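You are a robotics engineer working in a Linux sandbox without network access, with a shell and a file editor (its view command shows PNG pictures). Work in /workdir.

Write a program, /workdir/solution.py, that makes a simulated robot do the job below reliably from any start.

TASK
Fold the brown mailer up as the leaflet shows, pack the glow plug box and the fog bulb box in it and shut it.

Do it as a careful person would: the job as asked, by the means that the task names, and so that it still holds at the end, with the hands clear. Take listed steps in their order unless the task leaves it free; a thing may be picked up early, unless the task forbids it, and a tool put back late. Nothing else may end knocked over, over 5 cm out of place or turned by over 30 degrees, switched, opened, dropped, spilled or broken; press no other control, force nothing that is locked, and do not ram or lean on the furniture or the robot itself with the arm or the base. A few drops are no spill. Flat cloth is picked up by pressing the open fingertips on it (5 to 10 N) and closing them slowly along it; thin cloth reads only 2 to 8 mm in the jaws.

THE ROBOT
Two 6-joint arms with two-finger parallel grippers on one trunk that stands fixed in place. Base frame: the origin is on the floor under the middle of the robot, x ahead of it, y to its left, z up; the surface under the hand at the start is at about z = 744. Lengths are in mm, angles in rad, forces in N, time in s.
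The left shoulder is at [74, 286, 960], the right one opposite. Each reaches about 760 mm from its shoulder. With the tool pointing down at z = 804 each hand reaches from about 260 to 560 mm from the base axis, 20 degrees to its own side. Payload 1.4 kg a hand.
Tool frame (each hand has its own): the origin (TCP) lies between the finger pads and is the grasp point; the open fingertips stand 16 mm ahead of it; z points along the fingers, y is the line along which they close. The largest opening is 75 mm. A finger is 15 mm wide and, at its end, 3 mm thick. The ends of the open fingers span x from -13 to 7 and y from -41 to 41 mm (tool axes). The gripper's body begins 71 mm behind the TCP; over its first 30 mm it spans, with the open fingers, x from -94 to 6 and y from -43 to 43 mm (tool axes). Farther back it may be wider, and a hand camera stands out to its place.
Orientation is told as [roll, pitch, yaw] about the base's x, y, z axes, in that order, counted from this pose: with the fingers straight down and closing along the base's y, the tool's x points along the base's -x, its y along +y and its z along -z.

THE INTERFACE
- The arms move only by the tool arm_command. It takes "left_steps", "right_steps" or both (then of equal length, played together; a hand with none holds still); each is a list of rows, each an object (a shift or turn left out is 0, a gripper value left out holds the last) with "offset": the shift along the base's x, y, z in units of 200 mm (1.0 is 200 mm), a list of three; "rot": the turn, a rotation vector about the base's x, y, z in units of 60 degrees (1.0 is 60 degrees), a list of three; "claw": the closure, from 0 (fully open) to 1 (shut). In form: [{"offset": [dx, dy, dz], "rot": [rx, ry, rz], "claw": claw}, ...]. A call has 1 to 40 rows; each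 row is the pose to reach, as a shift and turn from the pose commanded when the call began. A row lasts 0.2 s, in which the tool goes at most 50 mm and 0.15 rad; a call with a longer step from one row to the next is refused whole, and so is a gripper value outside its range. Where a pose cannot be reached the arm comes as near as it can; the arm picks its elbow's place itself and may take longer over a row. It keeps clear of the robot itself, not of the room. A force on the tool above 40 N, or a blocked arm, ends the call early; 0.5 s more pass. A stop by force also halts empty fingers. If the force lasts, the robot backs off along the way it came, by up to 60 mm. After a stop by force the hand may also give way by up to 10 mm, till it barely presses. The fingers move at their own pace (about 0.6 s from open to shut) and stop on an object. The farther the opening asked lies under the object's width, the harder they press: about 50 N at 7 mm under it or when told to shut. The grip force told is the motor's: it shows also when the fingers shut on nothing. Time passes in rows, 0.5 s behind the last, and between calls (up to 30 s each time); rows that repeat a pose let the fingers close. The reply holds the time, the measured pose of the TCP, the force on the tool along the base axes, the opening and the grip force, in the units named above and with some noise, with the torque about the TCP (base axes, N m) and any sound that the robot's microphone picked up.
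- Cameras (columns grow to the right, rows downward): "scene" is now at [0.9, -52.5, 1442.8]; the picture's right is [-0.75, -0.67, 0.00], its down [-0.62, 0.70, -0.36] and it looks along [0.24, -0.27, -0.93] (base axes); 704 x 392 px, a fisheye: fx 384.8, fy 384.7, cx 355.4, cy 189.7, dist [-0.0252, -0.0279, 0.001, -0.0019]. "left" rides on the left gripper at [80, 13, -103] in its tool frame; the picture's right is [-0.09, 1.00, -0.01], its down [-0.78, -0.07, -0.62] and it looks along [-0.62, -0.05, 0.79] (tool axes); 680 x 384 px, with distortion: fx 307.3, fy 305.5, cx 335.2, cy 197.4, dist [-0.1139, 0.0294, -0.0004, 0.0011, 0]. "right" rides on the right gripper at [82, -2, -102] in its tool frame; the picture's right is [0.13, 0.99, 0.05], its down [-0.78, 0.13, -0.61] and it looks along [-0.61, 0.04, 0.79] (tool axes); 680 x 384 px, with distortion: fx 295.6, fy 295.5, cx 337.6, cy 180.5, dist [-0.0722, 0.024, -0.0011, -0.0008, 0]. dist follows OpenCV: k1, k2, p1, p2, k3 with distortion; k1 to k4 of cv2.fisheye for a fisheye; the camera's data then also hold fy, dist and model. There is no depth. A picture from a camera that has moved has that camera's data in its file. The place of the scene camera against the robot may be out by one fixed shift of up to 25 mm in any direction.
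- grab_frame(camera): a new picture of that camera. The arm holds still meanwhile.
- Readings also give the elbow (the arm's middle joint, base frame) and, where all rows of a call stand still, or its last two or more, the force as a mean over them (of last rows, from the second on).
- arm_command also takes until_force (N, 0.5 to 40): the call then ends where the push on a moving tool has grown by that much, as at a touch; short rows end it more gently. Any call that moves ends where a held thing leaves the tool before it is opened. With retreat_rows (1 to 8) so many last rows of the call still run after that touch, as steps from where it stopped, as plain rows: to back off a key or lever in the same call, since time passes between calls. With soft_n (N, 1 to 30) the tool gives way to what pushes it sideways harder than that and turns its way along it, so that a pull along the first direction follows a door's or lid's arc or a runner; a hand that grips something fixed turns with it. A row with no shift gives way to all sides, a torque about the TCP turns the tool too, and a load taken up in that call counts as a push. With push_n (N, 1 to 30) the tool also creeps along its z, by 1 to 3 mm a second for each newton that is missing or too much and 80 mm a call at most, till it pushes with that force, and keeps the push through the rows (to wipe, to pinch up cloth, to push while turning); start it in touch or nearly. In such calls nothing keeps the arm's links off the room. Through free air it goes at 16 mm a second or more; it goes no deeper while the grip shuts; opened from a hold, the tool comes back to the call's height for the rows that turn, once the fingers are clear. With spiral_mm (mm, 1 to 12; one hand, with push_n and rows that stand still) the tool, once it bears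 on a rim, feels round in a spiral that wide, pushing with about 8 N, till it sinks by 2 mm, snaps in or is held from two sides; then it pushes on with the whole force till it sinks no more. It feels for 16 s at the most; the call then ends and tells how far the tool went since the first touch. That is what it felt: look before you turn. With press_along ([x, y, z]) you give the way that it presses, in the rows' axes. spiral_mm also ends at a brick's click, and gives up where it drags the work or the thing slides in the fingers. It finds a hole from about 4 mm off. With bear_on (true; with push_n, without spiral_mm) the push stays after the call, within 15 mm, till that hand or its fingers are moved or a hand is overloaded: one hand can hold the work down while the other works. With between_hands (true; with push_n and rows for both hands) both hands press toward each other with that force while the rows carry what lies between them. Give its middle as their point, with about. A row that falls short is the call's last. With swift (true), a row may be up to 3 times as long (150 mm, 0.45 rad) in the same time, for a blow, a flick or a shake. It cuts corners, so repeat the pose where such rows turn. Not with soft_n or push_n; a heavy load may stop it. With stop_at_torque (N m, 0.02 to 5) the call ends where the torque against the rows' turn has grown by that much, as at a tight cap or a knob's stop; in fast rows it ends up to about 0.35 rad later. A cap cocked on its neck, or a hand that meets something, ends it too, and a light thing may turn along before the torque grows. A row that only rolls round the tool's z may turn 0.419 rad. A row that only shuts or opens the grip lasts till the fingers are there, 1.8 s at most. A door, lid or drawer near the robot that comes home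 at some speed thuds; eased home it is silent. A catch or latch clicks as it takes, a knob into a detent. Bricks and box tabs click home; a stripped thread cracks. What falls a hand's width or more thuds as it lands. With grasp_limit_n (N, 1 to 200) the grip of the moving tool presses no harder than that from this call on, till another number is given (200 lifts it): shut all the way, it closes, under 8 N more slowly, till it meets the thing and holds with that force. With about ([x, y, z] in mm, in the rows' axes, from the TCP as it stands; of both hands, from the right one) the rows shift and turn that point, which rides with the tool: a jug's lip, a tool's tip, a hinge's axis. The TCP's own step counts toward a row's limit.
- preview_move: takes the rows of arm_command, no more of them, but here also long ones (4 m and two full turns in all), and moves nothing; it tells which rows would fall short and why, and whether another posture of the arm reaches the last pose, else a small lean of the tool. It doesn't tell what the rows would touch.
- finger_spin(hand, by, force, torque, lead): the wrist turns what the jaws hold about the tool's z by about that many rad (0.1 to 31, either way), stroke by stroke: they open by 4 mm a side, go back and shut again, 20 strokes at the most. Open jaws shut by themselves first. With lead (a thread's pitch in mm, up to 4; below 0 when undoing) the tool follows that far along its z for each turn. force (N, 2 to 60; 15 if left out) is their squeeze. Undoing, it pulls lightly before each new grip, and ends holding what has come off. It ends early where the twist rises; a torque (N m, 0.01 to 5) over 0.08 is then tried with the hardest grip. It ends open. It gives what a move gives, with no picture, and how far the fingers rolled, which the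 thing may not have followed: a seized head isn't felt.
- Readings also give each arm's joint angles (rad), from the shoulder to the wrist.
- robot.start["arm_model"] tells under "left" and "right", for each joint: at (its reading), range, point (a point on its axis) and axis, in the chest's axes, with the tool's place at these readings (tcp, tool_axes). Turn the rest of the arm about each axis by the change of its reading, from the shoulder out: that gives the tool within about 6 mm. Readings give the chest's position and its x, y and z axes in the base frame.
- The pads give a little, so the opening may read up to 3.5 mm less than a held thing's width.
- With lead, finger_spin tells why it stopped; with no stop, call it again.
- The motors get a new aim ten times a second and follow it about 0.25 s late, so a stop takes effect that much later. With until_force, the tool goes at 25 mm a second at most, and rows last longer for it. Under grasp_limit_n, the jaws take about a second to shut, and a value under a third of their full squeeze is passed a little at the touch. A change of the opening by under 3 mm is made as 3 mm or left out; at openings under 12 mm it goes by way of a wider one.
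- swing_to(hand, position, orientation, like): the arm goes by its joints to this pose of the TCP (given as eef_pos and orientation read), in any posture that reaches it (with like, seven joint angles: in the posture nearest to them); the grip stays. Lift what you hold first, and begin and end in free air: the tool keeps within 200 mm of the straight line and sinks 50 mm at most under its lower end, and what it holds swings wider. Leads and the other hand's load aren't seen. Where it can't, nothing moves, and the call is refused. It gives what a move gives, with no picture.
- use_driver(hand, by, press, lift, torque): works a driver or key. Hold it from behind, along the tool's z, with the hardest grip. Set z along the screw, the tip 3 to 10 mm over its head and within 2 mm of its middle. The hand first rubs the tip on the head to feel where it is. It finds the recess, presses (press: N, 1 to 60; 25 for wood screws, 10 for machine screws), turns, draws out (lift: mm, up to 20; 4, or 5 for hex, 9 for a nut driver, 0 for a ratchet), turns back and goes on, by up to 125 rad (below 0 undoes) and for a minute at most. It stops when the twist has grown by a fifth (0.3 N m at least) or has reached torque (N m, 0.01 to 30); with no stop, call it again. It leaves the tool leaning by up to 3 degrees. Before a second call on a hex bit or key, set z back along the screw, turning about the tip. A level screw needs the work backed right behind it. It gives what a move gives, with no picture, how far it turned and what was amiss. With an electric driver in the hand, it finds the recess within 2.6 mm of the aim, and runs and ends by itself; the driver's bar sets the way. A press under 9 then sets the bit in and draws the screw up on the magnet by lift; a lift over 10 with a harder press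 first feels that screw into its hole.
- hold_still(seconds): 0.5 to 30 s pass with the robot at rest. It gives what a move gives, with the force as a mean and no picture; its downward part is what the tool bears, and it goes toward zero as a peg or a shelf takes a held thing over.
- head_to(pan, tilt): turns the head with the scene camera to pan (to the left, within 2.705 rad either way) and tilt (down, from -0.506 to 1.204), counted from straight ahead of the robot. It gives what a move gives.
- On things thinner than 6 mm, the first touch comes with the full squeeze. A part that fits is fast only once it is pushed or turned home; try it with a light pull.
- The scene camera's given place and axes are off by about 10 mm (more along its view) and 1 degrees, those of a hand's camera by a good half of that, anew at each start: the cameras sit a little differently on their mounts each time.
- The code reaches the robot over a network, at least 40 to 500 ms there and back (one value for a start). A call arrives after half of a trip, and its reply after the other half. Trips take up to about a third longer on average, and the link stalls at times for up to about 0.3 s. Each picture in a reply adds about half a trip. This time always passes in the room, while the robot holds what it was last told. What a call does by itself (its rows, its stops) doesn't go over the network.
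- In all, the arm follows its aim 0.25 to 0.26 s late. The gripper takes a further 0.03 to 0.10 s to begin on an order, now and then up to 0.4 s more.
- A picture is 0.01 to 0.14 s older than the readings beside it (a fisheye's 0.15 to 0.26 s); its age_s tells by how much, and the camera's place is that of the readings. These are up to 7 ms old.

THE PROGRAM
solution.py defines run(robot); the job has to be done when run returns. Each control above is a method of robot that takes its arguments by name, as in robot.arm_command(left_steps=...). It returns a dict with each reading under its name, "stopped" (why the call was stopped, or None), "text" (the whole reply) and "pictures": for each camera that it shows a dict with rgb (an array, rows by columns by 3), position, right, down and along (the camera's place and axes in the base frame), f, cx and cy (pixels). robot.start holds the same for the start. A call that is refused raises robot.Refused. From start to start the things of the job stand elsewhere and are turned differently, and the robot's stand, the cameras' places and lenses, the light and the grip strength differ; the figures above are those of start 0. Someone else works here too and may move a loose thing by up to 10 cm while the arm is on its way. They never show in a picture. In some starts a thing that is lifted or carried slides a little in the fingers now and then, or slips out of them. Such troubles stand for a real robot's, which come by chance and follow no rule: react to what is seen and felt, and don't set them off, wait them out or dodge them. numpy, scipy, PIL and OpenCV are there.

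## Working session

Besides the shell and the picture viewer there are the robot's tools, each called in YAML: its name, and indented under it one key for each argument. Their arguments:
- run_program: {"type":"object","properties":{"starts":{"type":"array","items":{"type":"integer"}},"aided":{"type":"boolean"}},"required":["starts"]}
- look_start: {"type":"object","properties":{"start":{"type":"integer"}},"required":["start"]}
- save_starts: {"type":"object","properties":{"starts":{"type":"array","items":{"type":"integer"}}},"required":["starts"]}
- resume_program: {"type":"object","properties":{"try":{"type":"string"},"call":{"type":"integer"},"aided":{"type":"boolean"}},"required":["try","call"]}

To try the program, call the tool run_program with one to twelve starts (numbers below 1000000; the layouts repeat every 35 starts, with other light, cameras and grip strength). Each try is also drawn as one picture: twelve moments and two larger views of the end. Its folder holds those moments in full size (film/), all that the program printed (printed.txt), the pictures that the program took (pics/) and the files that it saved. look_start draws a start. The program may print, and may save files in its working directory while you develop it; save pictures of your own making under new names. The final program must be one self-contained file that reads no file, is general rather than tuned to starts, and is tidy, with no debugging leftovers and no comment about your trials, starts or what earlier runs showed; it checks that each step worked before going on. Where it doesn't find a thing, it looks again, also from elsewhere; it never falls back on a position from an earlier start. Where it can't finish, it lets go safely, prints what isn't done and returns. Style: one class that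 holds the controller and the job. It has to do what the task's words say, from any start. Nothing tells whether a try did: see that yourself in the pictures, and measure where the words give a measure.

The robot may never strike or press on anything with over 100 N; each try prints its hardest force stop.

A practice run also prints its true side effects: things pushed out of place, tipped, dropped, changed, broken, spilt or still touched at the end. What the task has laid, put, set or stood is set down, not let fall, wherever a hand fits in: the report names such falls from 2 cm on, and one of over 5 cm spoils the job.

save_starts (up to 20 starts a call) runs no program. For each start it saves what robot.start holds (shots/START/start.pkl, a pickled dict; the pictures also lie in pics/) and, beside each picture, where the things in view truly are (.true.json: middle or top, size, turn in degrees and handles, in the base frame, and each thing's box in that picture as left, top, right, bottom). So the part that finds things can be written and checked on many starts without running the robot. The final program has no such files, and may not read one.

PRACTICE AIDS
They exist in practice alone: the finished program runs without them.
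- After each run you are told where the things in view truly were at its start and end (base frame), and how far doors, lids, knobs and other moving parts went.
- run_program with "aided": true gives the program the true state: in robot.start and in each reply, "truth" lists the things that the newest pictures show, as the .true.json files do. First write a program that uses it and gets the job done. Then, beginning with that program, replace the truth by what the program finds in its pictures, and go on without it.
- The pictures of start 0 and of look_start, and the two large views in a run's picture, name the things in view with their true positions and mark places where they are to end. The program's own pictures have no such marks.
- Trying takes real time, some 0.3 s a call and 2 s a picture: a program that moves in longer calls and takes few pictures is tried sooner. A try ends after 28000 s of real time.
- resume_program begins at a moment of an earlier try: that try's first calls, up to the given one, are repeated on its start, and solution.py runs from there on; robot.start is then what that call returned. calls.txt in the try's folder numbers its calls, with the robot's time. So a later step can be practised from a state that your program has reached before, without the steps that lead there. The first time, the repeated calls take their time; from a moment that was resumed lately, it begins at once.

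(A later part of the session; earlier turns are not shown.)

```bash
cd /workdir && cat src/d_slide.py src/f_pack.py src/g_lid.py src/h_job.py src/z_run.py
```

```text
    # -------------------------------------------------------------------------------- making room
    def drag(self, ways, yaws, press, over):
        """Presses shut fingers on a thing and takes it along, each hand through places in the room.

        The fingertips trail, so that friction eases them instead of wedging them, and their lag is made up at the end."""
        def at(hand, step, height=0., down=0., along=0.):
            heading = ways[hand][-1] - ways[hand][0]
            axes = pitched(aim(yaws[step], -12, np.degrees(np.arctan2(heading[1], heading[0]))), 10)
            tip = self.in_room(ways[hand][step] + (0, 0, height), axes)
            force = along * heading / (norm(heading) + 3) - (0, 0, down)
            return self.station(hand, tip[:3, 3], tip[:3, :3], force=force @ self.mailer[:3, :3])

        done = (self.move({hand: [at(hand, 0, height) for height in (over, 25)] for hand in ways})
                and self.move({hand: [at(hand, 0, 5), at(hand, 0, 0, press)]
                               + [at(hand, step, 0, press, .6 * press) for step in range(len(yaws))] for hand in ways}, pace=16))
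        for _ in range(2):
            lags = {hand: (carry(inv(self.mailer), way[-1]) - self.where(hand)[:3, 3]) * (1, 1, 0) for hand, way in ways.items()}
            done = (done and max(map(norm, lags.values())) > 5
                    and self.move({hand: [pose(lag) @ self.goal(hand)] for hand, lag in lags.items()}, pace=10))
        self.move({hand: [pose((0, 0, rise)) @ self.where(hand) for rise in (0, 20, over)] for hand in ways}, pace=25)

    def on_table(self, places):
        """How far places lie behind the table's near edge."""
        return places[..., 0] - np.polyval(self.edge, places[..., 1])

    def leaflet_room(self, mailer):
        """How far the mailer at a pose stays from the leaflet, which leans back."""
        poses = panel_poses(self.folds)
        corners = carry(mailer, np.vstack([carry(poses[name], np.c_[panel[3], 0 * panel[3][:, 0]]) for name, panel in PANELS.items()]))
        gaps = self.leaflet - corners[:, None, :2] + np.outer(corners[:, 2] - mailer[2, 3], (.2, 0))[:, None]
        return np.maximum(gaps[..., 0], abs(gaps[..., 1]) - 5).min()

    def workplace(self, best, yaw):
        """The pose ahead of the robot, near a distance, where the mailer is on the table and clear of the leaflet."""
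        def merit(mailer):
            borne = self.on_table(carry(mailer, [(-45, 70, 0), (-45, -70, 0)] + [(-85, -160, 0)] * bool(yaw))).min()
            return min(borne, self.leaflet_room(mailer), 25) - .2 * abs(mailer[0, 3] - best)

        return max((flat_pose(x, 0, self.mailer[2, 3], yaw) for x in range(best - 20, 430, 5)), key=merit)

    def slide_toward(self, target, most_turn):
        """One stroke that takes the mailer toward a pose, with the hands on the spots where they reach best."""
        start, flat = self.mailer, self.angle('back') < 10
        twist = np.clip(yaw_of(inv(start) @ target), -most_turn, most_turn)
        ways = [[pose((1 - share) * carry(start, HUB) + share * (carry(target, HUB) - (nearer, 0, 0)),
                      turn([0, 0, np.radians(yaw_of(start) + share * angle)]), HUB) for share in np.linspace(0, 1, 7)]
                for angle, nearer in ((twist, 0), (twist, 15), (twist, 30), (0, 30))]
        way = max(ways, key=lambda way: min(12, *map(self.leaflet_room, way[1:])))
        spots = np.array([(x, y, CARD) for x in range(-20 if self.folds else -80, 241, 20) for y in range(-180, 181, 20)
                          if abs(x) <= 20 or flat and abs(y) <= 60])
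        places = np.array([carry(frame, spots) for frame in way])
        unfit = (norm(places[..., :2] - (400, 0), axis=2) + abs(places[..., 0] - 400)
                 + 10 * np.maximum(0, np.maximum(25 - self.on_table(places), 315 - places[..., 0]))).max(0)
        crowded = 10 * np.maximum(0, 215 - (places[:, :, None, 1] - places[:, None, :, 1]).min(0))
        chosen = divmod((unfit + unfit[:, None] + crowded).argmin(), len(spots))
        strokes = norm(places[-1] - places[0], axis=1)[:, None] + .1
        places[-1] += (places[-1] - places[-2]) * 6 / strokes * np.interp(strokes, (0, 7, 50), (0, 8, 26))     # fingers slip
        self.drag({hand: places[:, spot] for hand, spot in zip(SIDE, chosen)},
                  np.linspace(-.5, .5, len(way)) * yaw_of(inv(start) @ way[-1]), 6, 110 if self.folds else 50)
        self.mailer = way[-1]

    def lies_at(self, target, slack=1.):
        return norm((self.mailer - target)[:2, 3] / (14, 20)) < slack and abs(yaw_of(inv(self.mailer) @ target)) < 5 * slack

    def is_parked(self, hand, kind):
        box, size = self.boxes[kind]
        return (min(carry(box, BOX_CORNERS * size)[:, 1] * SIDE[hand]) > WORK_WIDTH
                and self.handier_end(hand, kind)[1] > .04)

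    def draw_box_near(self, hand, kind):
        """Drags a box that the hand can't get astride of a little way."""
        box, size = self.boxes[kind]
        top = carry(box, (0, 0, size[2]))
        way = (max(380, np.polyval(self.edge, 350 * SIDE[hand]) + 80), 350 * SIDE[hand], top[2]) - top
        yaw = np.copysign(90, top[1] - 300 * SIDE[hand])
        self.drag({hand: top + np.outer((-3, 40, 85), way / norm(way))}, [yaw] * 3, 3, 60)

    def parking_spot(self, hand):
        y = (WORK_WIDTH + 45) * SIDE[hand]
        return flat_pose(max(360, np.polyval(self.edge, y) + 85), y, self.mailer[2, 3], 0)

    def set_aside(self, hand, kind):
        """Sets a held box down on its hand's side of the table."""
        for height, pace in ((22, 25), (5, 8)):
            self.move({hand: [self.by_box(hand, self.parking_spot(hand), BOX_PITCH[kind], height=height)]}, pace=pace)
        self.move({hand: [(pose((0, 0, rise)) @ self.where(hand), OPEN) for rise in (0, 0, 0, 0, 60)]}, pace=25, grasp_limit_n=200)

    def park_box(self, hand, kind):
        """Gets a box on its way to the side, and tells whether there was room for that."""
        if np.any(np.all(abs(carry(inv(self.parking_spot(hand)) @ self.mailer, RIM)[:, :2]) < (65, 45), 1)):
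            return False
        if self.handier_end(hand, kind)[1] < .03:
            self.draw_box_near(hand, kind)
        elif self.take_box(hand, kind):
            self.set_aside(hand, kind)
        self.park(hand)
        return True

    def make_room(self):
        """Sets the boxes aside and lays the blank askew ahead of the robot, as front and back wall are best raised."""
        target = self.workplace(365, 32)
        for _ in range(16):
            self.park()
            self.look()
            for kind in BOX_HUE:
                self.search_box(kind)
            self.packers = dict(zip(sorted(self.boxes, key=lambda kind: -self.boxes[kind][0][1, 3]), SIDE))
            astray = [(hand, kind) for kind, hand in self.packers.items() if not self.is_parked(hand, kind)]
            if not astray and self.lies_at(target):
                return
            if not any(self.park_box(*both) for both in astray):
                self.slide_toward(target, 0 if astray else 60)
        raise Failure('there is no room to fold the mailer')

    def arrange(self):
        """Looks at the mailer and brings it to where it is best worked on, by the means that its state allows."""
        for _ in range(8):
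            self.look()
            target = self.workplace(365, 32) if self.angle('back') < 22 else self.workplace(425, 0)
            tray = self.angle('back') > 70 or 'left back ear' in self.folds
            if self.lies_at(target, 2 if tray else 1.2) or self.angle('lid') > 20:
                return
            if tray:
                hand = 'left' if self.mailer[1, 3] > 0 else 'right'
                self.grip_front(hand)
                self.release_front(hand, bool(self.locked))
            else:
                self.slide_toward(target, 60)
                self.withdraw(*SIDE)
        raise Failure('the mailer does not stay in its place')


    # -------------------------------------------------------------------------------------- boxes
    def find_box(self, kind, camera='scene'):
        """Looks for a box on its broad or narrow face, notes its pose and size, and tells whether it showed whole."""
        picture, eye, level, fits = self.picture(camera), self.eye(camera), self.mailer[2, 3], []
        for patch in colour_patches(picture, BOX_HUE[kind]):
            x, y, _ = on_level(picture, eye, (patch.min(0) + patch.max(0)) / 2, level + 14)
            if not (120 < x < 800 and abs(y) < 750):
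                continue
            unseen = 22 * self.is_inside((x, y, level))     # behind the front wall
            for (order, odds), yaw in product((([0, 1, 2], 1), ([0, 2, 1], 1.6)), (0, 60, 120)):
                size = BOX_SIZE[kind][order]
                box, scaled, miss = fit_box(picture, eye, patch, flat_pose(x, y, level + unseen, yaw), size - (0, 0, .85 * unseen),
                                            (30, 30, .3, .003, .003, 1, .06))
                if abs(scaled[0] / size[0] - 1) < .16 and miss < (1.6 if camera == 'scene' else 4):
                    fits.append((odds * miss, pose((0, 0, -unseen)) @ box, size * scaled[0] / size[0]))
        if fits:
            self.boxes[kind] = min(fits, key=lambda fit: fit[0])[1:]
        self.fits = fits  # DEV
        return bool(fits)

    def search_box(self, kind):
        """Finds a box with the head camera or, where the robot hides it from that, with the hands' cameras."""
        if self.find_box(kind):
            return
        for x, y, yaw in ((300, 290, 80), (320, 260, -60), (420, 300, 10)):
            self.move({hand: [self.in_room((x, y * sign, self.mailer[2, 3] + 180), aim(yaw * sign))] for hand, sign in SIDE.items()}, rest=1)
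            if any(self.find_box(kind, camera) for camera in (*SIDE, 'scene')):
                return
        raise Failure(f'the {kind} is nowhere to be seen')

    def by_box(self, hand, box, pitch, opening=0., height=7., along=3.):
        """A hand's station astride a box with this pose in the room."""
        box = inv(self.mailer) @ box
        return self.station(hand, carry(box, (along, 0, height)), box[:3, :3] @ aim(0, pitch, 0), opening)

    def handier_end(self, hand, kind):
        """A box's pose turned end for end if that suits the hand better, and the room that its joints have then."""
        ends = [self.boxes[kind][0] @ flat_pose(0, 0, 0, yaw) for yaw in (0, 180)]
        rooms = [min(self.as_read(hand, inv(self.mailer) @ tip)[1], beam_room(tip) / 200)
                 for tip in (end @ pose((3, 0, 10), aim(0, BOX_PITCH[kind], 0)) for end in ends)]
        return ends[np.argmax(rooms)], max(rooms)

    def is_inside(self, place):
        """Whether a place in the room is between the finished walls."""
        return bool(self.locked) and np.all(abs(carry(inv(self.mailer), place)[:2]) < (50, 88))

    def is_packed(self, kind):
        return self.is_inside(self.boxes[kind][0][:3, 3])

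    def take_box(self, hand, kind):
        """Has a close look at a box, picks it up gently and tells whether it is in the jaws."""
        seen, pitch, inside = self.handier_end(hand, kind)[0], BOX_PITCH[kind], self.is_packed(kind)
        if not inside:
            self.move({hand: [self.by_box(hand, seen, 0, OPEN, 80, -25)]}, rest=1)
            if not self.find_box(kind, hand):
                return False
        box, room = self.handier_end(hand, kind)
        if room < 0 or abs(yaw_of(inv(seen) @ box)) > 40:
            return False
        opening, above = (self.boxes[kind][1][1] + 14, 95) if inside else (OPEN, 55)
        self.move({hand: [self.by_box(hand, box, pitch, opening, height) for height in (above, 7)]}, pace=20)
        self.move({hand: [self.by_box(hand, box, pitch)]}, rest=2, grasp_limit_n=BOX_GRIP)
        self.move({hand: [self.by_box(hand, box, pitch, height=22)]}, pace=15)
        if self.width(hand) > 20:
            self.load = hand, self.width(hand)
        return bool(self.load)

    def box_in_hand(self, hand, kind):
        """The held box's pose in the hand's frame, as the hand's camera sees it."""
        pitch = BOX_PITCH[kind]
        guess = inv(pose((3, 0, 7 + 8 * sin(pitch)), aim(0, pitch, 0), (-1.5, 0, 0)))
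        picture, eye = self.picture(hand), inv(self.mailer @ self.where(hand)) @ self.eye(hand)
        fits = [fit_box(picture, eye, patch, guess, self.boxes[kind][1], (10, 1, 3, .02, .1, .02, .005))
                for patch in colour_patches(picture, BOX_HUE[kind])]
        log('in hand',[(to_vector(inv(guess)@f[0])*[1,1,1,57,57,57],round(f[2],1)) for f in fits if f[2]<9])  # DEV
        return min([(guess, None, 6)] + fits, key=lambda fit: fit[2])[0]

    def put_in(self, hand, kind, yaw, *places):
        """Sets the held box down on the mailer's floor, slides it to a last place and lets go."""
        axes = pitched(aim(yaw, BOX_PITCH[kind], yaw), 4 * abs(sin(yaw)))
        self.move({hand: [pose((0, 0, 70)) @ self.goal(hand), self.sided(hand, (-20, 230, 90), aim(0, BOX_PITCH[kind], 0))]})
        foot = self.box_in_hand(hand, kind)[:3, 3]
        self.look()

        def over(place, height):
            return pose((*place, CARD + height), axes, foot)

        self.move({hand: [over((-25, 190 * SIDE[hand]), 78), over(places[0], 72)]})
        self.move({hand: [over(places[0], height) for height in (35, 8, 3)] + [over(places[-1], height) for height in (3, -2)]}, pace=10)
        require(carry(self.where(hand), foot)[2] < 16, f'the {kind} does not go down to the floor')
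        self.move({hand: [(self.where(hand), self.width(hand) + 7)]}, rest=1)
        self.move({hand: [pose(by) @ self.goal(hand) for by in ((0, 0, 30), (0, 0, 75))]}, pace=15, grasp_limit_n=200)
        self.withdraw(hand)

    def pack(self, kind):
        """The fog bulb box goes along a side wall, the glow plug box across the rest of the floor."""
        hand, side = self.packers[kind], SIDE[self.packers[GLOW]]
        self.park()
        self.search_box(kind)
        if self.handier_end(hand, kind)[1] < .02 and not self.is_packed(kind):
            self.draw_box_near(hand, kind)
            self.park()
            self.search_box(kind)
        require(self.take_box(hand, kind), f'the {hand} hand has missed the {kind}')
        self.boxes[kind][1][1] = self.width(hand) + 1
        width = self.boxes[FOG][1][1]
        if kind == FOG:
            self.put_in(hand, kind, 0, (4, -side * (64 - width / 2)))
        else:
            self.put_in(hand, kind, -90 * side, (-3, side * (26 + width) / 2), (3, side * width / 2))
        self.look()
        require(not self.find_box(kind) or self.is_packed(kind), f'the {kind} lies outside the mailer')
        self.boxes[FOG][1][1] = width

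    # ---------------------------------------------------------------------------------------- lid
    def by_lid(self, hand, point, tilt, opening=0., finger=0, force=(0, 0, 0), swing=(0, 0, 0), panel='lid'):
        """A hand's station astride the plane of the lid or of a part of it, with point and force as on the flat blank."""
        card = panel_poses({**self.folds, 'left wing': self.angle(hand + ' wing')})[panel.replace('right', 'left')]
        place = carry(card, np.add(point, (0, 0, CARD / 2)))
        axes = card[:3, :3] @ turn(np.radians(swing)) @ pitched(aim(-90, tilt, -90), -90)
        return self.sided(hand, place, axes, opening, finger, card[:3, :3] @ force, lowest=False)

    def grip_lid(self, hand):
        self.move({hand: [self.by_lid(hand, (190, 165, 0), 52, 50), self.by_lid(hand, LID_GRIP, 72, 50)]})
        self.move({hand: [self.by_lid(hand, LID_GRIP, 72, opening) for opening in (50, 35, 20, 0, 0)]})
        self.require_card(hand, 'lid')
        self.turn_lid([hand], LID_GRIP)

    def turn_lid(self, hands, spot, angle=4.):
        """Sets the lid about upright with the hands that hold it, and bears the mailer down on the table."""
        self.folds['lid'], press = angle, 15 / len(hands)
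        self.move({hand: [self.by_lid(hand, spot, 70, force=(-press * cos(angle), 0, press * sin(angle)))] for hand in hands}, pace=12)

    def twist(self, hand, panel):
        """Starts the crease of a wing or the flap by turning it in the jaws, which doesn't push the mailer about."""
        spot, end = (245, 62, 0) if panel == 'flap' else (168, 108, 0), 70

        def at(angle, opening=0., out=0.):
            self.folds[panel] = angle
            return self.by_lid(hand, np.add(spot, (out / 3, out, 0)), 66, opening, panel=panel)

        self.look_again()
        start = self.angle(panel)
        if start > 40:
            return
        self.move({hand: [at(start, 44, out) for out in (60, 0)]})
        self.move({hand: [at(start, opening) for opening in (44, 20, 0, 0)]})
        self.require_card(hand, panel)
        self.move({hand: [at(angle) for angle in np.linspace(start, end, 8)]}, pace=20)
        self.move({hand: [at(angle) for angle in np.linspace(end, .45 * end, 5)]}, pace=10)
        self.move({hand: [at(.45 * end, 30, out) for out in (0, 0, 50)]}, pace=25)

    def over_crease(self, hand, panel, angle, radius, push=0., gap=0.):
        """A hand's station with its near finger on a wing or the flap, and its far finger behind the lid."""
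        off = gap + np.interp(angle, (0, 90, 180), (5, 4, 1.5))
        out, inward = radius * cos(angle) + off * sin(angle), radius * sin(angle) - off * cos(angle)
        opening = max(0, inward + np.interp(angle, (110, 150, 180), (16, 6, -2)))
        along, across = -push * sin(angle) * (angle < 150), push * max(cos(angle - 10), 0)
        if panel == 'flap':
            return self.by_lid(hand, (220 + out, 0, inward), 38, opening, -1, (along, 0, across))
        return self.by_lid(hand, (WING_GRIP[0], 86.7 + out, inward), 68, opening, -1, (0, along, across))

    def crease(self, hand, panel):
        """Folds a wing flat onto the lid. The flap is bent less, as its spring has to keep the mailer shut."""
        (push, end), start = (4, 130) if panel == 'flap' else (2.5, 180), self.folds[panel]
        self.move({hand: [self.over_crease(hand, panel, start, radius, gap=20) for radius in (65, 32)]})
        self.move({hand: [self.over_crease(hand, panel, angle, 31, push) for angle in np.linspace(start, 110, 8)]}, pace=8)
        self.move({hand: [self.over_crease(hand, panel, angle, 29, push) for angle in range(120, end + 1, 10)]},
                  pace=10, rest=3, grasp_limit_n=15)
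        self.folds[panel] = min(end, 172)
        self.require_card(hand, panel, 2)

    def ease(self, panels):
        """Lets wings or the flap spring back slowly, and leaves."""
        self.move({hand: [self.over_crease(hand, panel, angle, 25) for angle in np.linspace(self.folds[panel] - 12, 55, 11)]
                   + [self.over_crease(hand, panel, 55, 25, gap=40)] for hand, panel in panels.items()}, pace=10, grasp_limit_n=200)
        self.folds.update({panel: .53 * self.folds[panel] for panel in panels.values()})
        self.move({hand: [self.by_lid(hand, (265 if panel == 'flap' else 180, 165, -5), 48)]
                   for hand, panel in panels.items()})

    def fold_lid(self):
        """Bends in the tuck flap and both wings, while one hand or the other holds the lid."""
        fresh = self.angle('left wing') < 70
        if fresh:
            self.grip_lid('right')
            if self.angle('flap') < 52:
                self.twist('left', 'flap')
                self.crease('left', 'flap')
                self.ease({'left': 'flap'})
                self.look_again()
                require(self.angle('flap') > 50, 'the tuck flap does not stay bent')
            self.twist('left', 'left wing')
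        self.crease('left', 'left wing')
        self.turn_lid(['left'], WING_GRIP)
        if fresh:
            self.move({'right': [self.by_lid('right', spot, 72, 40) for spot in (LID_GRIP, LID_GRIP, (170, 165, 0))]}, pace=25)
        self.twist('right', 'right wing')
        self.crease('right', 'right wing')
        self.turn_lid(SIDE, WING_GRIP)
        self.ease({hand: hand + ' wing' for hand in SIDE})
        self.look()
        require(self.angle('left wing', 'right wing') > 78, 'the wings do not stay bent')

    def square_wing(self, hand):
        """Pushes a wing that has stayed too far in back out."""
        axes = pitched(aim(-90, 12, -90), 38)
        self.move({hand: [self.sided(hand, (x, y, 125), axes) for x, y in ((-30, 165), (-25, 58))]})
        self.move({hand: [self.sided(hand, (x, y, 125), axes) for x, y in ((24, 58), (24, 79), (24, 79), (24, 68), (-30, 68))]}, pace=12)
        self.move({hand: [self.sided(hand, (-40, 165, 150), axes)]})
        self.folds[hand + ' wing'] = 86
        self.look()

    def over_corner(self, rise, angle, press=0., gap=0.):
        """The left hand's station astride the corner of lid and flap, with the lid at a rise from the level."""
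        pitch, outward = np.interp(rise, (20, 90), (36, -2)), np.array([sin(rise), 0, cos(rise)])
        near, corner = (on_panel('flap', (x, 0, -gap), 90, 90 - rise, bend) for x, bend in ((250, angle), (220, 0)))
        near -= 4 * np.array([sin(pitch), 0, -cos(pitch)])
        force = press * (min(3.5, sin(rise) / max(cos(rise), .1)) * np.cross((0, 1, 0), outward) - outward)
        opening = (corner - near) @ outward / sin(rise + pitch) + np.interp(angle, (102, 118), (9, 0))
        return self.station('left', near, pitched(aim(-90, 30, -90), pitch), opening, -1, force, lowest=False)

    def on_lid(self, rise, press, pitch=12., opening=62., off=0.):
        """The left hand's station with its far finger on the lid."""
        place = on_panel('lid', (190, 0, -4 - off), 90, 90 - rise)
        return self.station('left', place, pitched(aim(-90, 30, -90), pitch), opening, 1, (0, 0, -press), lowest=False)

    def shut_lid(self):
        """Wedges the lid's corner into the jaws, which bends the flap in, steers it behind the front wall and presses."""
        for hand in SIDE:
            if self.angle(hand + ' wing') > 98 and self.angle('lid') < 10:
                self.square_wing(hand)
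        start, flap = max(90 - self.angle('lid'), 30), self.angle('flap')
        above, opening = self.over_corner(start, flap, gap=12)
        self.move({'left': [(pose((0, y, z)) @ above, opening) for y, z in ((150, 35), (0, 35), (0, 0))]})
        self.move({'left': [self.over_corner(start, angle, press) for angle, press in np.linspace((flap, 0), (118, 2), 6)]}, pace=7)
        self.move({'left': [self.over_corner(rise, 120, 2) for rise in np.linspace(start, 18, 12)]}, pace=7)
        self.move({'left': [self.on_lid(17, 3, 20, 44), self.on_lid(15, 4)]}, pace=8)
        self.move({'left': [self.on_lid(rise, press) for rise, press in ((8, 6), (0, 6), (0, 12), (0, 12), (0, 0))]
                   + [self.on_lid(0, 0, off=25)]}, pace=6)
        self.folds.update(lid=90, flap=90)
        self.withdraw('left')
        self.park()
        self.look()
        self.move({'left': [self.sided('left', (0, 170, 140), aim(-90, 10, -90), OPEN)]}, rest=1)
        self.look('left')     # a lid that stands ajar only shows from the side
        self.park()
        require(self.angle('lid') > 82, 'the lid does not stay shut')


    # ------------------------------------------------------------------------------------ the job
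    def get_bearings(self):
        self.find_blank()
        require(self.calibrate() and self.survey(), 'the cameras do not agree on where the mailer lies')

    def let_go(self):
        """Sets down a box that is still held, opens the hands and draws them back out of the work."""
        self.reading = self.robot.hold_still(seconds=1)
        for kind, hand in self.packers.items():
            if self.load and hand == self.load[0]:
                self.withdraw(hand)
                self.set_aside(hand, kind)
        for hand in SIDE:
            tip, opening = self.where(hand), np.clip(self.width(hand) + 10, 34, OPEN)
            if norm(tip[:3, 3] * (1, 1.3, 1)) < 290:
                self.move({hand: [(tip, opening)] * 3 + [tip @ pose((0, 0, -90))]}, pace=20)
            self.park(hand)

    def attempt(self, *actions):
        """Does a step, and begins it anew after a setback."""
        for tries_left in reversed(range(TRIES)):
            try:
                for action in actions:
                    action()
                return
            except (Failure, self.robot.Refused) as setback:
                print(f'Setback: {setback}.')
                log('SETBACK', setback)  # DEV
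                for _ in range(2):
                    with suppress(Failure, self.robot.Refused):
                        self.let_go()
                        break
                require(tries_left, setback)

    def steps(self):
        steps = {'raise the front wall': self.raise_front,
                 'raise the back wall': self.raise_back,
                 'set the back wall upright': self.set_back,
                 **{f'fold the {hand} ears in': partial(self.fold_ears, hand) for hand in SIDE},
                 'roll the left wall': self.roll_left_side,
                 'roll the right wall': self.roll_right_side,
                 **{f'pack the {kind}': partial(self.pack, kind) for kind in (FOG, GLOW)},
                 'fold wings and tuck flap': self.fold_lid,
                 'shut the lid': self.shut_lid}
        return {'find the mailer': [self.get_bearings], 'make room': [self.make_room],
                **{name: [self.arrange, action] for name, action in steps.items()}}

    def do(self):
        steps = self.steps()
        for name in list(steps):
            try:
                self.attempt(*steps[name])
            except Failure:
                print('Not done: ' + ', '.join(steps) + '.')
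                return
            del steps[name]
        print('The mailer is folded, packed and shut.')


def run(robot):
    MailerJob(robot).do()
```

```bash
cd /workdir && cat src/e_fold.py; cat dev/harness.py; cat tmp/efull.py; cat tmp/lg.py
```

```text
    # ------------------------------------------------------------------------ ways to handle card
    def require_card(self, hand, part, layers=1):
        require(self.width(hand) > (layers - .6) * CARD, f'the {hand} hand has missed the {part}')

    def hold_down(self, hand, spot, axes, force=24., over=110):
        """Presses shut fingers on a spot of the mailer."""
        self.move({hand: [self.sided(hand, (*spot, z), axes) for z in (over, 25)]})
        self.move({hand: [self.sided(hand, (*spot, CARD), axes, force=(0, 0, -push)) for push in (0, 3, force)]}, pace=10)

    def withdraw(self, *hands, over=110):
        """Takes the load off hands, lifts them and brings them to their sides of the mailer."""
        eased = {hand: self.where(hand) for hand in hands}
        self.move({hand: [eased[hand], pose((0, 0, max(over - eased[hand][2, 3], 1))) @ eased[hand],
                          self.in_room((330, 290 * SIDE[hand], self.mailer[2, 3] + 150), aim(0, 10, 0))]
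                   for hand in hands}, pace=35)

    def lift_edge(self, hand, way, pushes, pitches, opening):
        """Sets the outer fingertip on the table beside an edge, and takes the edge along a way by friction."""
        def at(place, force=None, pitch=pitches[0]):
            return self.sided(hand, place, pitched(aim(0, 6, -90), pitch), opening, 1, force)

        beside = way[0] + (0, 8, 0)
        self.move({hand: [at(beside + (0, 0, z)) for z in (80, 15)]})
        self.move({hand: [at(beside), at(beside, (0, 0, -4))]}, pace=8, rest=1)
        self.move({hand: [at(way[0], (0, -7, -4)), at(way[0], (0, -5, -3))]}, pace=8)
        self.move({hand: list(map(at, way, pushes, pitches))[1:]}, pace=8)

    # ------------------------------------------------------------------------ front and back wall
    def reach_for_ear(self, pitch):
        """Holds the blank down with the left hand, and gets the right hand's jaws round the front ear."""
        self.hold_down('left', (-22, 60), aim(-105, 20, -110))
        self.look_again()
        front = self.angle('front')
        if self.angle(HANDLE) < 38 and front < 12:
            self.raise_ear()
        else:
            self.grip_pitch = front + pitch
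            tip = self.by_ear(front, 60)[0]
            self.move({'right': [(pose(by) @ tip, 60) for by in ((-10, -60, 90), (-10, -20, 55), (0, -20, 0))]}, pace=25)
            self.move({'right': [self.by_ear(front, 24)]}, pace=6)

    def raise_ear(self):
        def under(angle, depth, push):
            place = on_panel('front ear', (-84, 148.2, 0), 0, angle) - (0, 0, depth)
            return self.sided('right', place, aim(0, 15, -90), min(60, 105 - angle), 1, (0, -push * cos(angle), 0))

        angles = np.arange(0, 61, 10)
        way = [on_panel('front ear', (-80, 148.2, 0), 0, angle) for angle in angles]
        self.lift_edge('right', way, -4.5 * np.c_[0 * angles, cos(angles), sin(angles)], 0 * angles, 60)
        self.move({'right': [self.sided('right', place, aim(0, 10, -90), 60, 1) for place in ((-80, 135, 52), (-84, 156, 30), (-84, 156, 6))]
                   + [under(angle, max(15, angle - 58), 2) for angle in (22, 35, 50, 65, 80)]}, pace=10)
        self.folds[HANDLE] = 45

    def grip_ear(self, angle, pitch):
        self.move({'right': [(self.goal('right'), 24)]})
        self.grip_pitch = angle + pitch
        self.move({'right': [self.by_ear(angle, 24)] * 2 + [self.by_ear(angle)]}, pace=15, rest=1)
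        self.require_card('right', HANDLE)

    def release_ear(self, angle):
        self.move({'right': [self.by_ear(angle), self.by_ear(angle, 24)]}, pace=10)
        self.move({'right': [(pose(by) @ self.goal('right'), 60) for by in ((0, -14, 0), (-10, -14, 55))]}, pace=20)
        self.folds[HANDLE] = 51

    def raise_front(self):
        """The wall's crease is too stiff to lift it by its edge, so an ear serves as a handle."""
        self.reach_for_ear(37)
        for start, end, rest in ((0, 50, 22), (21, 71, 36), (35, 85, 45))[np.digitize(self.angle('front'), (12, 28)):]:
            self.grip_ear(start, 37)
            self.move({'right': [self.by_ear(angle, pull=2) for angle in np.linspace(start, end, 9)]}, pace=10)
            self.move({'right': [self.by_ear(angle) for angle in np.linspace(end, rest, 5)]}, pace=10)
            self.folds['front'] = rest - 5
        self.release_ear(42)
        self.withdraw(*SIDE)
        self.look()
        require(self.angle('front') > 27, 'the front wall does not stay up')

    def by_ear(self, angle, opening=0., pull=0.):
        """The right hand's station at the front ear, with the front wall at an angle to the table."""
        return self.sided('right', on_panel('front', (-80, 96, 17), angle), aim(0, self.grip_pitch - angle, 0), opening,
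                          force=(pull * sin(angle), 0, pull * cos(angle)))

    def under_flap(self, angle, bend=0., push=0., off=(0, 0, 0)):
        """The left hand's station with its lower finger under the side of the tuck flap."""
        axes = aim(0, 62, -90)
        place = on_panel('flap', (236, 83, -8 * sin(angle + bend)), angle, bend) + 22 * axes[:, 2] + off
        return self.sided('left', place, axes, OPEN, 1, push * np.array([-sin(angle), 0, cos(angle)]))

    def raise_back(self):
        """Rocks the blank up by its ear to get a finger under the tuck flap, then lifts lid and back wall."""
        start, lying = max(self.angle('back') - 4, 6), self.angle('back') < 8
        if lying:
            self.reach_for_ear(4)
            self.grip_ear(self.angle('front') + 3, 4)
            self.withdraw('left')
            self.look_again()
        self.move({'left': [self.under_flap(start, off=(0, 34, z)) for z in (70, 0)]}, pace=30)
        if lying:
            self.move({'right': [self.by_ear(self.grip_pitch - drop) for drop in (18, 28, 36)]}, pace=10)
        self.move({'left': [self.under_flap(start)]}, pace=15)
        if lying:
            self.release_ear(self.grip_pitch - 18)
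        self.hold_down('right', (-12, 25), aim(-85, 24, -25), 20)
        self.move({'left': [self.under_flap(angle, min(12, angle - 5), 1.5) for angle in np.linspace(start + 4, 80, 15)]}, pace=16)
        self.move({'left': [self.under_flap(*both) for both in ((70, 8), (60, 5), (50, 2), (40, 0), (32, 0))]
                   + [self.under_flap(32, off=(0, 70, 0))]}, pace=12)
        self.folds['back'] = 35
        self.withdraw('left', over=150)
        self.withdraw('right')
        self.look()
        require(self.angle('back') > 24, 'the back wall does not stay up')

    def by_wall(self, hand, angle, opening=0., up=0.):
        """A hand's station astride the front wall on its own side, clear of a side wall that hangs half rolled."""
        depth, y = (39, 54) if hand + ' top' in self.folds.keys() - self.locked else (27, 60)
        steep = max(angle, 56)
        axes = pitched(aim(-90, 22, -90), (90 - steep) * (1 - up / 110))
        place = on_panel('front', (-56.5 - depth, y, CARD / 2), angle) - (0, 0, 4)
        place += (53 - depth) / 2 * sin(steep - angle) * np.array([-sin(steep), 0, -cos(steep)])
        place[2] = max(place[2] - opening / 2 * cos(steep), 7)
        return self.sided(hand, place + (-min(up, 45) * cos(steep), 0, up), axes, opening)

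    def grip_front(self, hand):
        """Takes hold of the front wall, sets it upright and draws the mailer square with it."""
        now = self.angle('front')
        wide = np.interp(now, (60, 85), (46, 32))
        self.move({hand: [self.by_wall(hand, now, wide, up) for up in (110, 45)]})
        self.move({hand: [self.by_wall(hand, now, opening) for opening in (wide, 30, 17, 17)]
                   + [self.by_wall(hand, max(now, 56))]}, pace=14, rest=1)
        self.require_card(hand, 'front wall')
        self.turn_front(hand, max(now, 56), UPRIGHT + 1)
        self.mailer = self.workplace(425, 0)
        self.move({hand: [self.by_wall(hand, UPRIGHT + 1)]}, pace=12)
        self.look_again(front=UPRIGHT)

    def turn_front(self, hand, start, end):
        self.move({hand: [self.by_wall(hand, angle) for angle in np.linspace(start, end, 4)]}, pace=10)
        self.folds['front'] = end

    def release_front(self, hand, stays_up):
        """Lets go of the front wall; one that nothing else holds up is eased back first."""
        if not stays_up:
            self.turn_front(hand, UPRIGHT, 56)
            self.folds['front'] = 45
        self.move({hand: [self.by_wall(hand, self.angle('front'), 32 if stays_up else 40, up) for up in (0, 0, 45, 70)]}, pace=16)
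        self.withdraw(hand)

    def behind_flap(self, hand, angle, bend=0., push=0., out=0.):
        """A hand's station with its shut fingers lying behind the side of the tuck flap."""
        axes = aim(0, 66, -90)
        thick = np.interp(angle + bend, (0, 90, 150), (8, 8, 5))
        place = on_panel('flap', (236, 83 + out, -thick), angle, bend) + 22 * axes[:, 2]
        return self.sided(hand, place + (0, 0, np.interp(angle, (80, 120), (0, 8))), axes,
                          force=push * np.array([-sin(angle), 0, cos(angle)]))

    def set_back(self):
        """Bends the back wall far over, so that it springs back to about upright."""
        self.hold_down('right', (-5, 146), aim(0, 32, -75))
        self.look_again()
        start = self.angle('back') - 12
        self.move({'left': [self.behind_flap('left', start, out=out) for out in (90, 0)]}, pace=30)
        for _ in range(5):
            self.move({'left': [self.behind_flap('left', angle, min(14, (angle - start) / 3), 1.5)
                                for angle in np.linspace(start, 139, 14)]}, pace=20)
            self.move({'left': [self.behind_flap('left', angle, (angle - 70) / 5) for angle in np.linspace(135, 68, 9)]}, pace=12)
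            start = 68
        self.folds['back'] = 82
        self.shift('left', (0, 90, 0), pace=25)
        self.withdraw(*SIDE)
        self.look()
        require(self.angle('back') > 75, 'the back wall does not stay upright')

    def nudge_back(self, hand):
        start = min(self.angle('back') - 10, 70)
        self.move({hand: [self.behind_flap(hand, start, out=out) for out in (90, 0)]}, pace=30)
        self.move({hand: [self.behind_flap(hand, angle) for angle in (70, 80, 90, 96, 90, 85, 80, 75, 70)]}, pace=8)
        self.move({hand: [self.behind_flap(hand, 70, out=90)]})
        self.folds['back'] = 82

    def lean_lid(self, hand):
        """Bends the lid back while the back wall is held, which takes its wings out of the side walls' way."""
        self.move({hand: [self.behind_flap(hand, 110, out=out) for out in (90, 0)]}, pace=30)
        self.move({hand: [self.behind_flap(hand, angle) for angle in (95, 67, 85, 102)]}, pace=12)
        self.move({hand: [self.behind_flap(hand, 102, out=100)]})
        self.folds['lid'] = -13

    # ---------------------------------------------------------------------------- ears and sides
    def fold_ear(self, hand, wall):
        """Bends an ear far over with shut fingers, so that it springs back to about square."""
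        def behind(angle, push=0., up=0., gap=0.):
            point = (72, 134, -7) if wall == 'back' else (-75, 134, -7 - gap)
            place, ahead = (on_panel(wall + ' ear', point, self.folds[wall], angle + more) for more in (0, 1))
            yaw = np.interp(angle, (0, 120), (0, 48))
            axes = aim(yaw, 48, yaw - 90) if wall == 'back' else pitched(aim(0, 20, -90), min(.75 * yaw, 26))
            return self.sided(hand, place - up * axes[:, 2], axes, force=push * (ahead - place) / norm(ahead - place))

        ear = f'{hand} {wall} ear'
        start, end = self.angle(ear) - 20, 184 if wall == 'back' else 156
        self.folds['back'] = min(self.folds['back'], 72)
        self.move({hand: [behind(start, up=up, gap=20) for up in (110, 50)]})
        self.move({hand: [behind(start, gap=20)] + [behind(angle, 1.5) for angle in np.linspace(start + 10, end, 14)]}, pace=10)
        self.move({hand: [behind(angle) for angle in np.linspace(end - 6, 62, 12)]}, pace=10)
        self.folds[ear] = 90
        self.move({hand: [behind(62, up=80)]})

    def rock_mailer(self, hand, angle):
        """Lifts the side of the mailer that is away from the hand that holds it."""
        edge = (0, 200 * SIDE[hand], 0)
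        self.move({hand: [pose(edge, turn([-SIDE[hand] * np.radians(angle), 0, 0]), edge) @ self.goal(hand)]}, pace=10)

    def by_side(self, hand, y, z, lean, opening=0., push=(0, 0)):
        """A hand's station with its inner fingertip in the plane across the side wall."""
        axes = aim(0, lean, -90) @ DOWN @ aim(0, 26 if opening else np.interp(lean, (25, 50), (26, 0)))
        return self.sided(hand, (-6, y, z), axes, opening, -1, (0, *push))

    def on_side(self, hand, angle, bend=0., push=0., reach=28.):
        """A hand's station with its inner fingertip on the side wall's inner half, which is bent over so far."""
        inner, slope = max(bend / 10, bend - 98), angle + bend
        _, y, z = on_panel('inner', (0, 158 + reach, np.interp(slope, (90, 180), (-4, 0))), angle, bend - inner, inner)
        lean = np.interp(slope, (30, 90, 150, 195, 220), (52, 25, 18, 15, 8))
        span = np.interp(bend, (0, 50, 95, 125), (100, 110, 110, 101)) - y
        return self.by_side(hand, y, z, lean, max(span, 0) / cos(lean), (-push * max(sin(slope), 0), push * cos(slope)))

    def raise_side(self, hand):
        """Gets a finger under a side wall, raises it and lets it spring back halfway."""
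        self.move({hand: [self.by_side(hand, 235, z, 52) for z in (70, 20)]})
        self.rock_mailer(OTHER[hand], 7)
        self.move({hand: [self.by_side(hand, y, 8, 52) for y in (228, 188)]}, pace=12)
        self.rock_mailer(OTHER[hand], -7)
        self.move({hand: [self.on_side(hand, angle, push=1) for angle in range(10, 91, 10)]}, pace=14)
        self.move({hand: [self.on_side(hand, angle) for angle in (70, 50, 25)] + [self.on_side(hand, 25, reach=88)]}, pace=20)
        self.folds[hand + ' outer'] = 40

    def fold_ears(self, hand):
        """Folds in both ears of a side, and raises the side wall beside them halfway."""
        self.grip_front(OTHER[hand])
        for wall in ('back', 'front'):
            if self.angle(f'{hand} {wall} ear') < 84:
                self.fold_ear(hand, wall)
        self.withdraw(hand)
        self.look_again(front=UPRIGHT)
        require(self.angle(hand + ' back ear', hand + ' front ear') > 80, f'the {hand} ears do not stay in')
        if self.angle(hand + ' outer') < 30:
            self.raise_side(hand)
            self.withdraw(hand)
        self.release_front(OTHER[hand], False)
        self.look()
        require(self.angle(hand + ' outer') > 27, f'the {hand} wall does not stay up')

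    def astride_side(self, hand, angle, out=0., opening=47., push=0.):
        """A hand's station with its jaws round the bend of a side wall that hangs half rolled."""
        _, y, z = on_panel('outer', (0, 166 + out, 39), angle)
        return self.by_side(hand, y, z, min(120 - angle, 64), opening, (-push * sin(angle), push * cos(angle)))

    def roll_side(self, hand):
        """Rolls the inner half of a side wall over the ears, and squeezes the two halves together down at the tabs.

        The fingertip starts near the two creases and slides away from them, so that the lower one bends first."""
        start, bent = self.angle(hand + ' outer'), self.angle(hand + ' top') + self.angle(hand + ' inner')
        if bent < 50:
            self.move({hand: [self.on_side(hand, angle, reach=reach) for angle, reach in ((35, 98), (22, 88), (22, 22))]})
            self.move({hand: [self.on_side(hand, angle, 0, 1, 18) for angle in range(30, 91, 10)]}, pace=14)
            self.move({hand: [self.on_side(hand, 90, *stage) for stage in np.linspace((12, 3.5, 19), (130, 2, 35), 9)]}, pace=8)
        else:
            self.move({hand: [self.astride_side(hand, start, out, 62) for out in (70, 30, 0)]}, pace=25)
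            self.move({hand: [self.astride_side(hand, angle, push=3) for angle in np.linspace(start, 90, 6)]
                       + [self.by_side(hand, 63, z, lean, 38, (-2.5, 0)) for z, lean in ((33, 8), (12, 0))]}, pace=8)
        self.clicks *= bent > 150
        self.move({hand: [self.by_side(hand, y, 7, 0, 101 - y) for y in (63, 63, 63, 70, 77, 84, 84)]
                   + [self.by_side(hand, 95, 13, 0)]}, pace=8, rest=1)
        self.folds.update({hand + ' outer': 55, hand + ' top': 48, hand + ' inner': 60})     # unless the tabs take

    def lock_side(self, hand):
        """Leans the squeezing jaws, which drives the inner half down, till its tabs have clicked into the floor and sit home."""
        for _ in range(4):
            clicked = self.clicks > 1
            self.move({hand: [self.by_side(hand, y, 13, -lean, push=(0, -12)) for y, lean in ((95, 0), (95, 0), (110, 7), (115, 26), (115, 26))]}, pace=6)
            self.move({hand: [self.by_side(hand, y, 13, -lean, opening)
                              for y, lean, opening in ((100, 16, 22), (92, 10, 26), (91, 0, 24), (95, 0, 0))]}, pace=12, rest=2)
            if clicked:
                break
        self.move({hand: [self.by_side(hand, y, z, 0, opening)
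                          for y, z, opening in ((78, 13, 34), (78, 14, 34), (45, 30, OPEN), (45, 95, OPEN))]}, pace=20)
        self.withdraw(hand)
        require(self.clicks > 1, f'the tabs of the {hand} wall do not click home')
        locked = {f'{hand} {name}': angle for name, angle in ROLLED.items()}
        self.look(**locked)
        self.locked.update(locked, **{'front': 89, 'back': 91} if self.locked else {})

    def by_ears(self, hand, place, opening=0., push=0.):
        """A hand's station astride the gap between the two ears on its side."""
        axes = aim(0, 36, 0)
        return self.sided(hand, place + TIP_AHEAD * axes[:, 2], axes, opening, force=(0, 0, -push))

    def pinch_ears(self, hand, x):
        """Draws both ears of a side down, which sets front and back wall upright, and keeps hold of them."""
        self.move({hand: [self.by_side(hand, 200, 130, 25)] + [self.by_ears(hand, (-3, 95, z), 28) for z in (105, 65)]})
        self.move({hand: [self.by_ears(hand, (x, 95, 30), 28)]}, pace=14, rest=1)
        self.settle(hand)
        self.move({hand: [(self.goal(hand), 0)]}, rest=7, grasp_limit_n=12)
        self.require_card(hand, 'ears')
        self.move({hand: [self.by_ears(hand, (-4, 95, 15), push=16)]}, pace=6, rest=2)
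        self.move({hand: [self.by_ears(hand, (-4, 95, 15), push=6)]}, rest=2, grasp_limit_n=200)

    def ease_ears(self, hand):
        """Lifts the pinched ears just off the floor, or their walls would lean into the side wall's way."""
        wanted = self.where(hand)[2, 3] + 4
        self.move({hand: [pose((0, 0, 1)) @ self.where(hand)]}, pace=5, rest=1)
        for _ in range(4):
            short = wanted - self.where(hand)[2, 3]
            if short > .7:
                self.shift(hand, (0, 0, short), rest=1)

    def release_ears(self, hand):
        self.move({hand: [self.by_ears(hand, (-3, 95, z), 28) for z in (21, 21, 21, 65, 105)]
                   + [self.by_side(hand, 200, 130, 25, 28)]}, pace=25)

    def roll_left_side(self):
        """The first side wall only goes over its ears while the other hand keeps front and back wall upright."""
        self.grip_front('left')
        self.turn_front('left', UPRIGHT, 92)
        for x in (-1, 1, 2, 3):
            self.nudge_back('right')
            self.look_again(front=90)
            sprung = self.angle('back')
            self.pinch_ears('right', x)
            self.look_again(front=90, lid=self.angle('lid'), flap=self.angle('flap'))
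            if self.angle('back') > sprung + 5:
                break
            self.release_ears('right')
            self.withdraw('right')
        else:
            raise Failure('the back wall does not come upright')
        self.release_front('left', True)
        self.lean_lid('left')
        self.ease_ears('right')
        self.look_again()
        require(self.angle('front') > 68, 'the front wall has slipped back')
        self.roll_side('left')
        self.release_ears('right')
        self.lock_side('left')

    def roll_right_side(self):
        self.grip_front('left')
        self.roll_side('right')
        self.release_front('left', True)
        self.lock_side('right')


# ======================= development harness =======================
import pickle, base64, zlib, copy, traceback, time
np.set_printoptions(precision=1,suppress=True,linewidth=220)
SHORT={'front wall':'F','back wall':'B','lid':'L','tuck flap':'T'}
class Spy:
    def __init__(s,robot):
        s.r=robot; s.start=robot.start; s.Refused=robot.Refused; s.n=N0; s.f=open('log.txt','w'); s.T={}; s.rec=[]; s.states={}; s.job=None; s.fresh=[]; s.take(robot.start)
    def log(s,*a): print(*a,file=s.f,flush=True)
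    def take(s,r):
        s.fresh=[]
        for t in r.get('truth',[]) or []:
            k=t['name'].replace('brown mailer','').strip() or 'M'; s.T[k]=t; s.fresh.append(k)
    def ang(s):
        o=''
        if 'M' in s.fresh:
            m=s.T['M']; d=carry(inv(s.job.mailer),m['centre'])-[0,0,1.5]; o='M(%.0f %.0f %.0f|%.0f/%d) '%(*d,(m['yaw']+90-yaw_of(s.job.mailer)+90)%180-90,m['tilt'])
        return o+' '.join(SHORT.get(k,''.join(w[0] for w in k.split()))+'=%.0f'%s.T[k]['now'] for k in sorted(s.fresh) if abs(s.T[k].get('now',0))>1.5 and (SHOW is None or any(w in k for w in SHOW)))
    def save(s):
        if s.job is not None: s.states[s.n]=pickle.dumps({k:v for k,v in s.job.__dict__.items() if k not in('robot','reading')})
    def __getattr__(s,name):
        fn=getattr(s.r,name)
        def call(**kw):
            s.save(); r=fn(**kw); s.n+=1; s.take(r); j=s.job
            s.rec.append(dict({k:v for k,v in r.items() if k!='pictures'},n=s.n,call=name,cam=kw.get('camera')))
            if name=='arm_command':
                j.reading=r; o=[]
                for h in SIDE:
                    if h+'_steps' in kw:
                        st=kw[h+'_steps'][-1]; a=j.ordered[h]; R=turn(np.array(st['rot'])*np.radians(60))@a[:3,:3]
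                        g=inv(j.mailer)@j.corrected(h,pose(a[:3,3]-16*a[:3,2]+200*np.array(st['offset']),R,(0,0,-16)),j.arm_error[h])
                        o.append('%s(%.0f %.0f %.0f) e(%.1f %.1f %.1f) F(%.0f %.0f %.0f) w%.0f'%(h[0],*g[:3,3],*(j.where(h)-g)[:3,3],*r[h+'_wrist_force'],r[h+'_gripper_width']))
                ex=[l[:150] for l in r['text'].split('\n') if not l.startswith(('left_','right_','chest','head','time_s','left joints','right joints','taken','stops so far'))]
                s.log(s.n,*o,s.ang(),*(['!!']+ex if ex else []))
            return r
        return call
def run(robot):
    global N0,FROM
    STATE,N0,FROM='',0,''
    if STATES and robot.start.get('time_s',1)>0:
        r=robot.start; FROM,N0=k=min(STATES,key=lambda k:abs(STATES[k][0]-r['time_s'])+norm(np.subtract(STATES[k][1],list(r['left_eef_pos'])+list(r['right_eef_pos'])))); STATE=STATES[k][2]
    spy=Spy(robot); spy.log('from',FROM,N0)
    if STATE:
        j=Dev.__new__(Dev); j.__dict__.update(pickle.loads(zlib.decompress(base64.b85decode(STATE)))); j.robot=spy; j.reading=robot.start
    else: j=Dev(spy)
    spy.job=j
    global log; log=spy.log
    try: j.main()
    except Exception: spy.log(traceback.format_exc()[-900:])
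    finally:
        spy.save(); spy.log('t=',j.reading.get('time_s')); pickle.dump((spy.rec,spy.states),open('rec.pkl','wb'))
SHOW=None
def true_mailer(s):
    T=s.robot.T; piv={'front wall':-56.5,'back wall':56.5,'left outer wall':98j,'right outer wall':-98j}
    a=[complex(*T['M']['centre'][:2])]; b=[0]; th=[]
    for k in piv:
        if k in s.robot.fresh: a.append(complex(*T[k]['pivot'][:2])); b.append(piv[k]); th.append(complex(*T[k]['axis'][:2])*1j/piv[k]*abs(piv[k]))
    if not th: y=yaw_of(s.mailer); return flat_pose(*T['M']['centre'][:2],0,y+(T['M']['yaw']+180-y)%180-90)
    a=np.array(a);b=np.array(b); t=np.angle(((a-a.mean())*np.conj(b-b.mean())).sum()/1e4+np.mean(th)); c=a.mean()-b.mean()*np.exp(1j*t)
    return flat_pose(c.real,c.imag,0,np.degrees(t))
def sync(s):
    if not hasattr(s,'t2w'): s.t2w=s.mailer@inv(true_mailer(s))
    s.mailer=s.t2w@true_mailer(s)
def pics(s,*c):
    for k in c: s.picture({'s':'scene','l':'left','r':'right'}[k])
MailerJob.sync=sync; MailerJob.pics=pics

LONG={k:{'front':'front wall','back':'back wall','flap':'tuck flap'}.get(k,k.replace('outer','outer wall').replace('inner','inner wall').replace('top','wall top').replace('wing','lid wing')) for k in PANELS}
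real_look=MailerJob.look
def logged_look(s,*a,**k):
    try: real_look(s,*a,**k)
    finally:
        T=s.robot.T; o='%d look (%.0f %.0f|%.0f) u%.2f'%(s.robot.n,*s.mailer[:2,3],yaw_of(s.mailer),s.unlike)
        if 'M' in s.robot.fresh and hasattr(s,'t2w'):
            d=inv(s.t2w@true_mailer(s))@s.mailer; e=[(n,s.angle(n)-T[v]['now']) for n,v in LONG.items() if v in s.robot.fresh]
            if norm(d[:2,3])>3 or abs(yaw_of(d))>1.5: o+=' ERR(%.0f %.0f|%.0f)'%(*d[:2,3],yaw_of(d))
            o+=''.join(' ERR %s:%.0f'%x for x in e if abs(x[1])>7)
        last=getattr(s,'logged',{}); s.logged=dict(s.folds)
        log(o,*['%s:%.0f'%(''.join(w[0] for w in n.split()) if ' ' in n else n,v) for n,v in s.folds.items() if abs(v-last.get(n,0))>2.5 and n not in s.locked])
MailerJob.look=logged_look
real_survey=MailerJob.survey
def survey(s):
    r=real_survey(s)
    if 'M' in s.robot.fresh: s.t2w=s.mailer@inv(true_mailer(s))
    return r
MailerJob.survey=survey
def go(s,a=0,b=99):
    for i,(name,acts) in list(enumerate(s.steps().items()))[a:b]:
        log('#',i,name,'@',s.robot.n); s.attempt(*acts)
MailerJob.go=go

def tbox(s):
    for k in BOX_HUE:
        if k in s.robot.fresh:
            t=s.robot.T[k]; w=s.t2w@flat_pose(*t['centre'][:2],0,t['yaw']); b=inv(s.mailer)@w
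            log('  true',k[:4],b[:2,3],'yaw %.0f'%yaw_of(b),t['size'],t['tilt'],t['foot_top_z'],*(['est err',(s.boxes[k][0]-w)[:2,3],'%.1f'%((yaw_of(inv(w)@s.boxes[k][0])+90)%180-90),s.boxes[k][1]] if k in s.boxes else []))
MailerJob.tbox=tbox
MailerJob.load=None
class Dev(MailerJob):
    def main(s): s.go()
# lg.py run from to : compact log (angles only when changed)
import sys,re,glob,os
d=sorted(glob.glob(f'/workdir/runs/*{sys.argv[1]}*'))[-1]; a,b=(list(map(int,sys.argv[2:4]))+[0,9999][len(sys.argv[2:4]):]); n=0; last={}
def ch(m):
    k,v=m[1],int(m[2])
    if abs(last.get(k,0)-v)<2: return ''
    last[k]=v; return m[0]
def mm(m):
    v=list(map(float,re.split('[ |/]',m[1])))
    if 'M' in last and max(abs(p-q) for p,q in zip(v,last['M']))<2: return ''
    last['M']=v; return m[0]
for l in open(d+'/log.txt'):
    m=re.match(r'(\d+) ',l); l=l.rstrip()
    if m: n=int(m[1])
    if a<=n<=b and not l.startswith(('  true','at ')):
        if m:
            l=re.sub(r' e\(([^)]*)\)',lambda m:'' if max(abs(float(v)) for v in m[1].split())<float(os.environ.get("E",4.5)) else 'e('+' '.join('%.0f'%float(v) for v in m[1].split())+')',l)
            l=re.sub(r' F\(([^)]*)\)',lambda m:'' if max(abs(float(v)) for v in m[1].split())<6 else m[0][1:],l)
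            l=re.sub(r' M\(([^)]*)\)',mm,re.sub(r' (\w+)=(-?\d+)',ch,l)).replace(' w0','')
        print(re.sub(r'\(the readings.*|; the commanded.*|out of reach, approached as far as the arm can|the force on the tool passed|stopped in','',l)[:170])
```

```bash
cd /workdir && python3 tmp/lg.py 088_start40 28 75 | cut -c1-150; grep -n 'SETBACK\|^#' runs/088_start40/log.txt | head
```

```text
28 l(-541 -172 215) w75 r(259 -155 215) w75 M(-2 0 1|0/0)
# 1 make room @ 29
30 l(-541 -172 215) w75 r(259 -155 215) w75
31 look (390 -145|-91) u0.00
34 l(-220 222 51)
35 l(-297 155 19)
36 l(-287 171 19)
37 l(-287 173 82)
38 l(-541 -172 215) w75
39 l(-541 -172 215) w75 r(259 -155 215) w75
40 look (390 -145|-91) u0.00
43 l(-269 274 51)e(-1 3 4)
44 l(-331 193 17)e(7 25 13)F(5 -2 6)
45 l(-331 182 17)e(4 25 12)F(4 -1 6)
46 l(-327 207 90)
47 l(-541 -172 215) w75
48 l(-541 -172 215) w75 r(259 -155 215) w75
49 look (390 -145|-91) u0.00
52 l(-344 199 88) w75
54 l(-319 211 10) w75
55 l(-319 211 10) w35
56 l(-319 211 25)e(-1 -2 -4) w35
57 l(-540 22 25) w35
58 l(-540 22 8) w35
59 l(-540 21 67) w75
60 l(-541 -172 215) w75
61 l(-541 -172 215) w75 r(259 -155 215) w75
62 look (390 -144|-91) u0.00
65 l(-40 -1 30) r(180 19 30)
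66 l(-306 10 -2)e(23 7 7)F(2 -3 8) r(-86 36 -1)e(13 -5 5)F(-1 -4 7) M(-196 14 1|0/0)
67 l(-310 8 -2)e(23 8 8)F(2 -5 6) r(-81 40 -1)e(11 -7 5)F(1 0 10)
68 l(-288 16 55) r(-70 33 54)
69 l(-320 -185 215) w75 r(480 -168 215) w75 M(25 0 1|0/0)
70 look (406 48|-91) u0.00
73 r(465 -184 67) M(-3 2 1|0/0)
74 r(431 -95 41)
75 r(433 -103 41)
2:# 0 find the mailer @ 0
13:# 1 make room @ 29
128:SETBACK there is no room to fold the mailer
243:SETBACK there is no room to fold the mailer
358:SETBACK there is no room to fold the mailer
472:SETBACK there is no room to fold the mailer
587:SETBACK there is no room to fold the mailer
```

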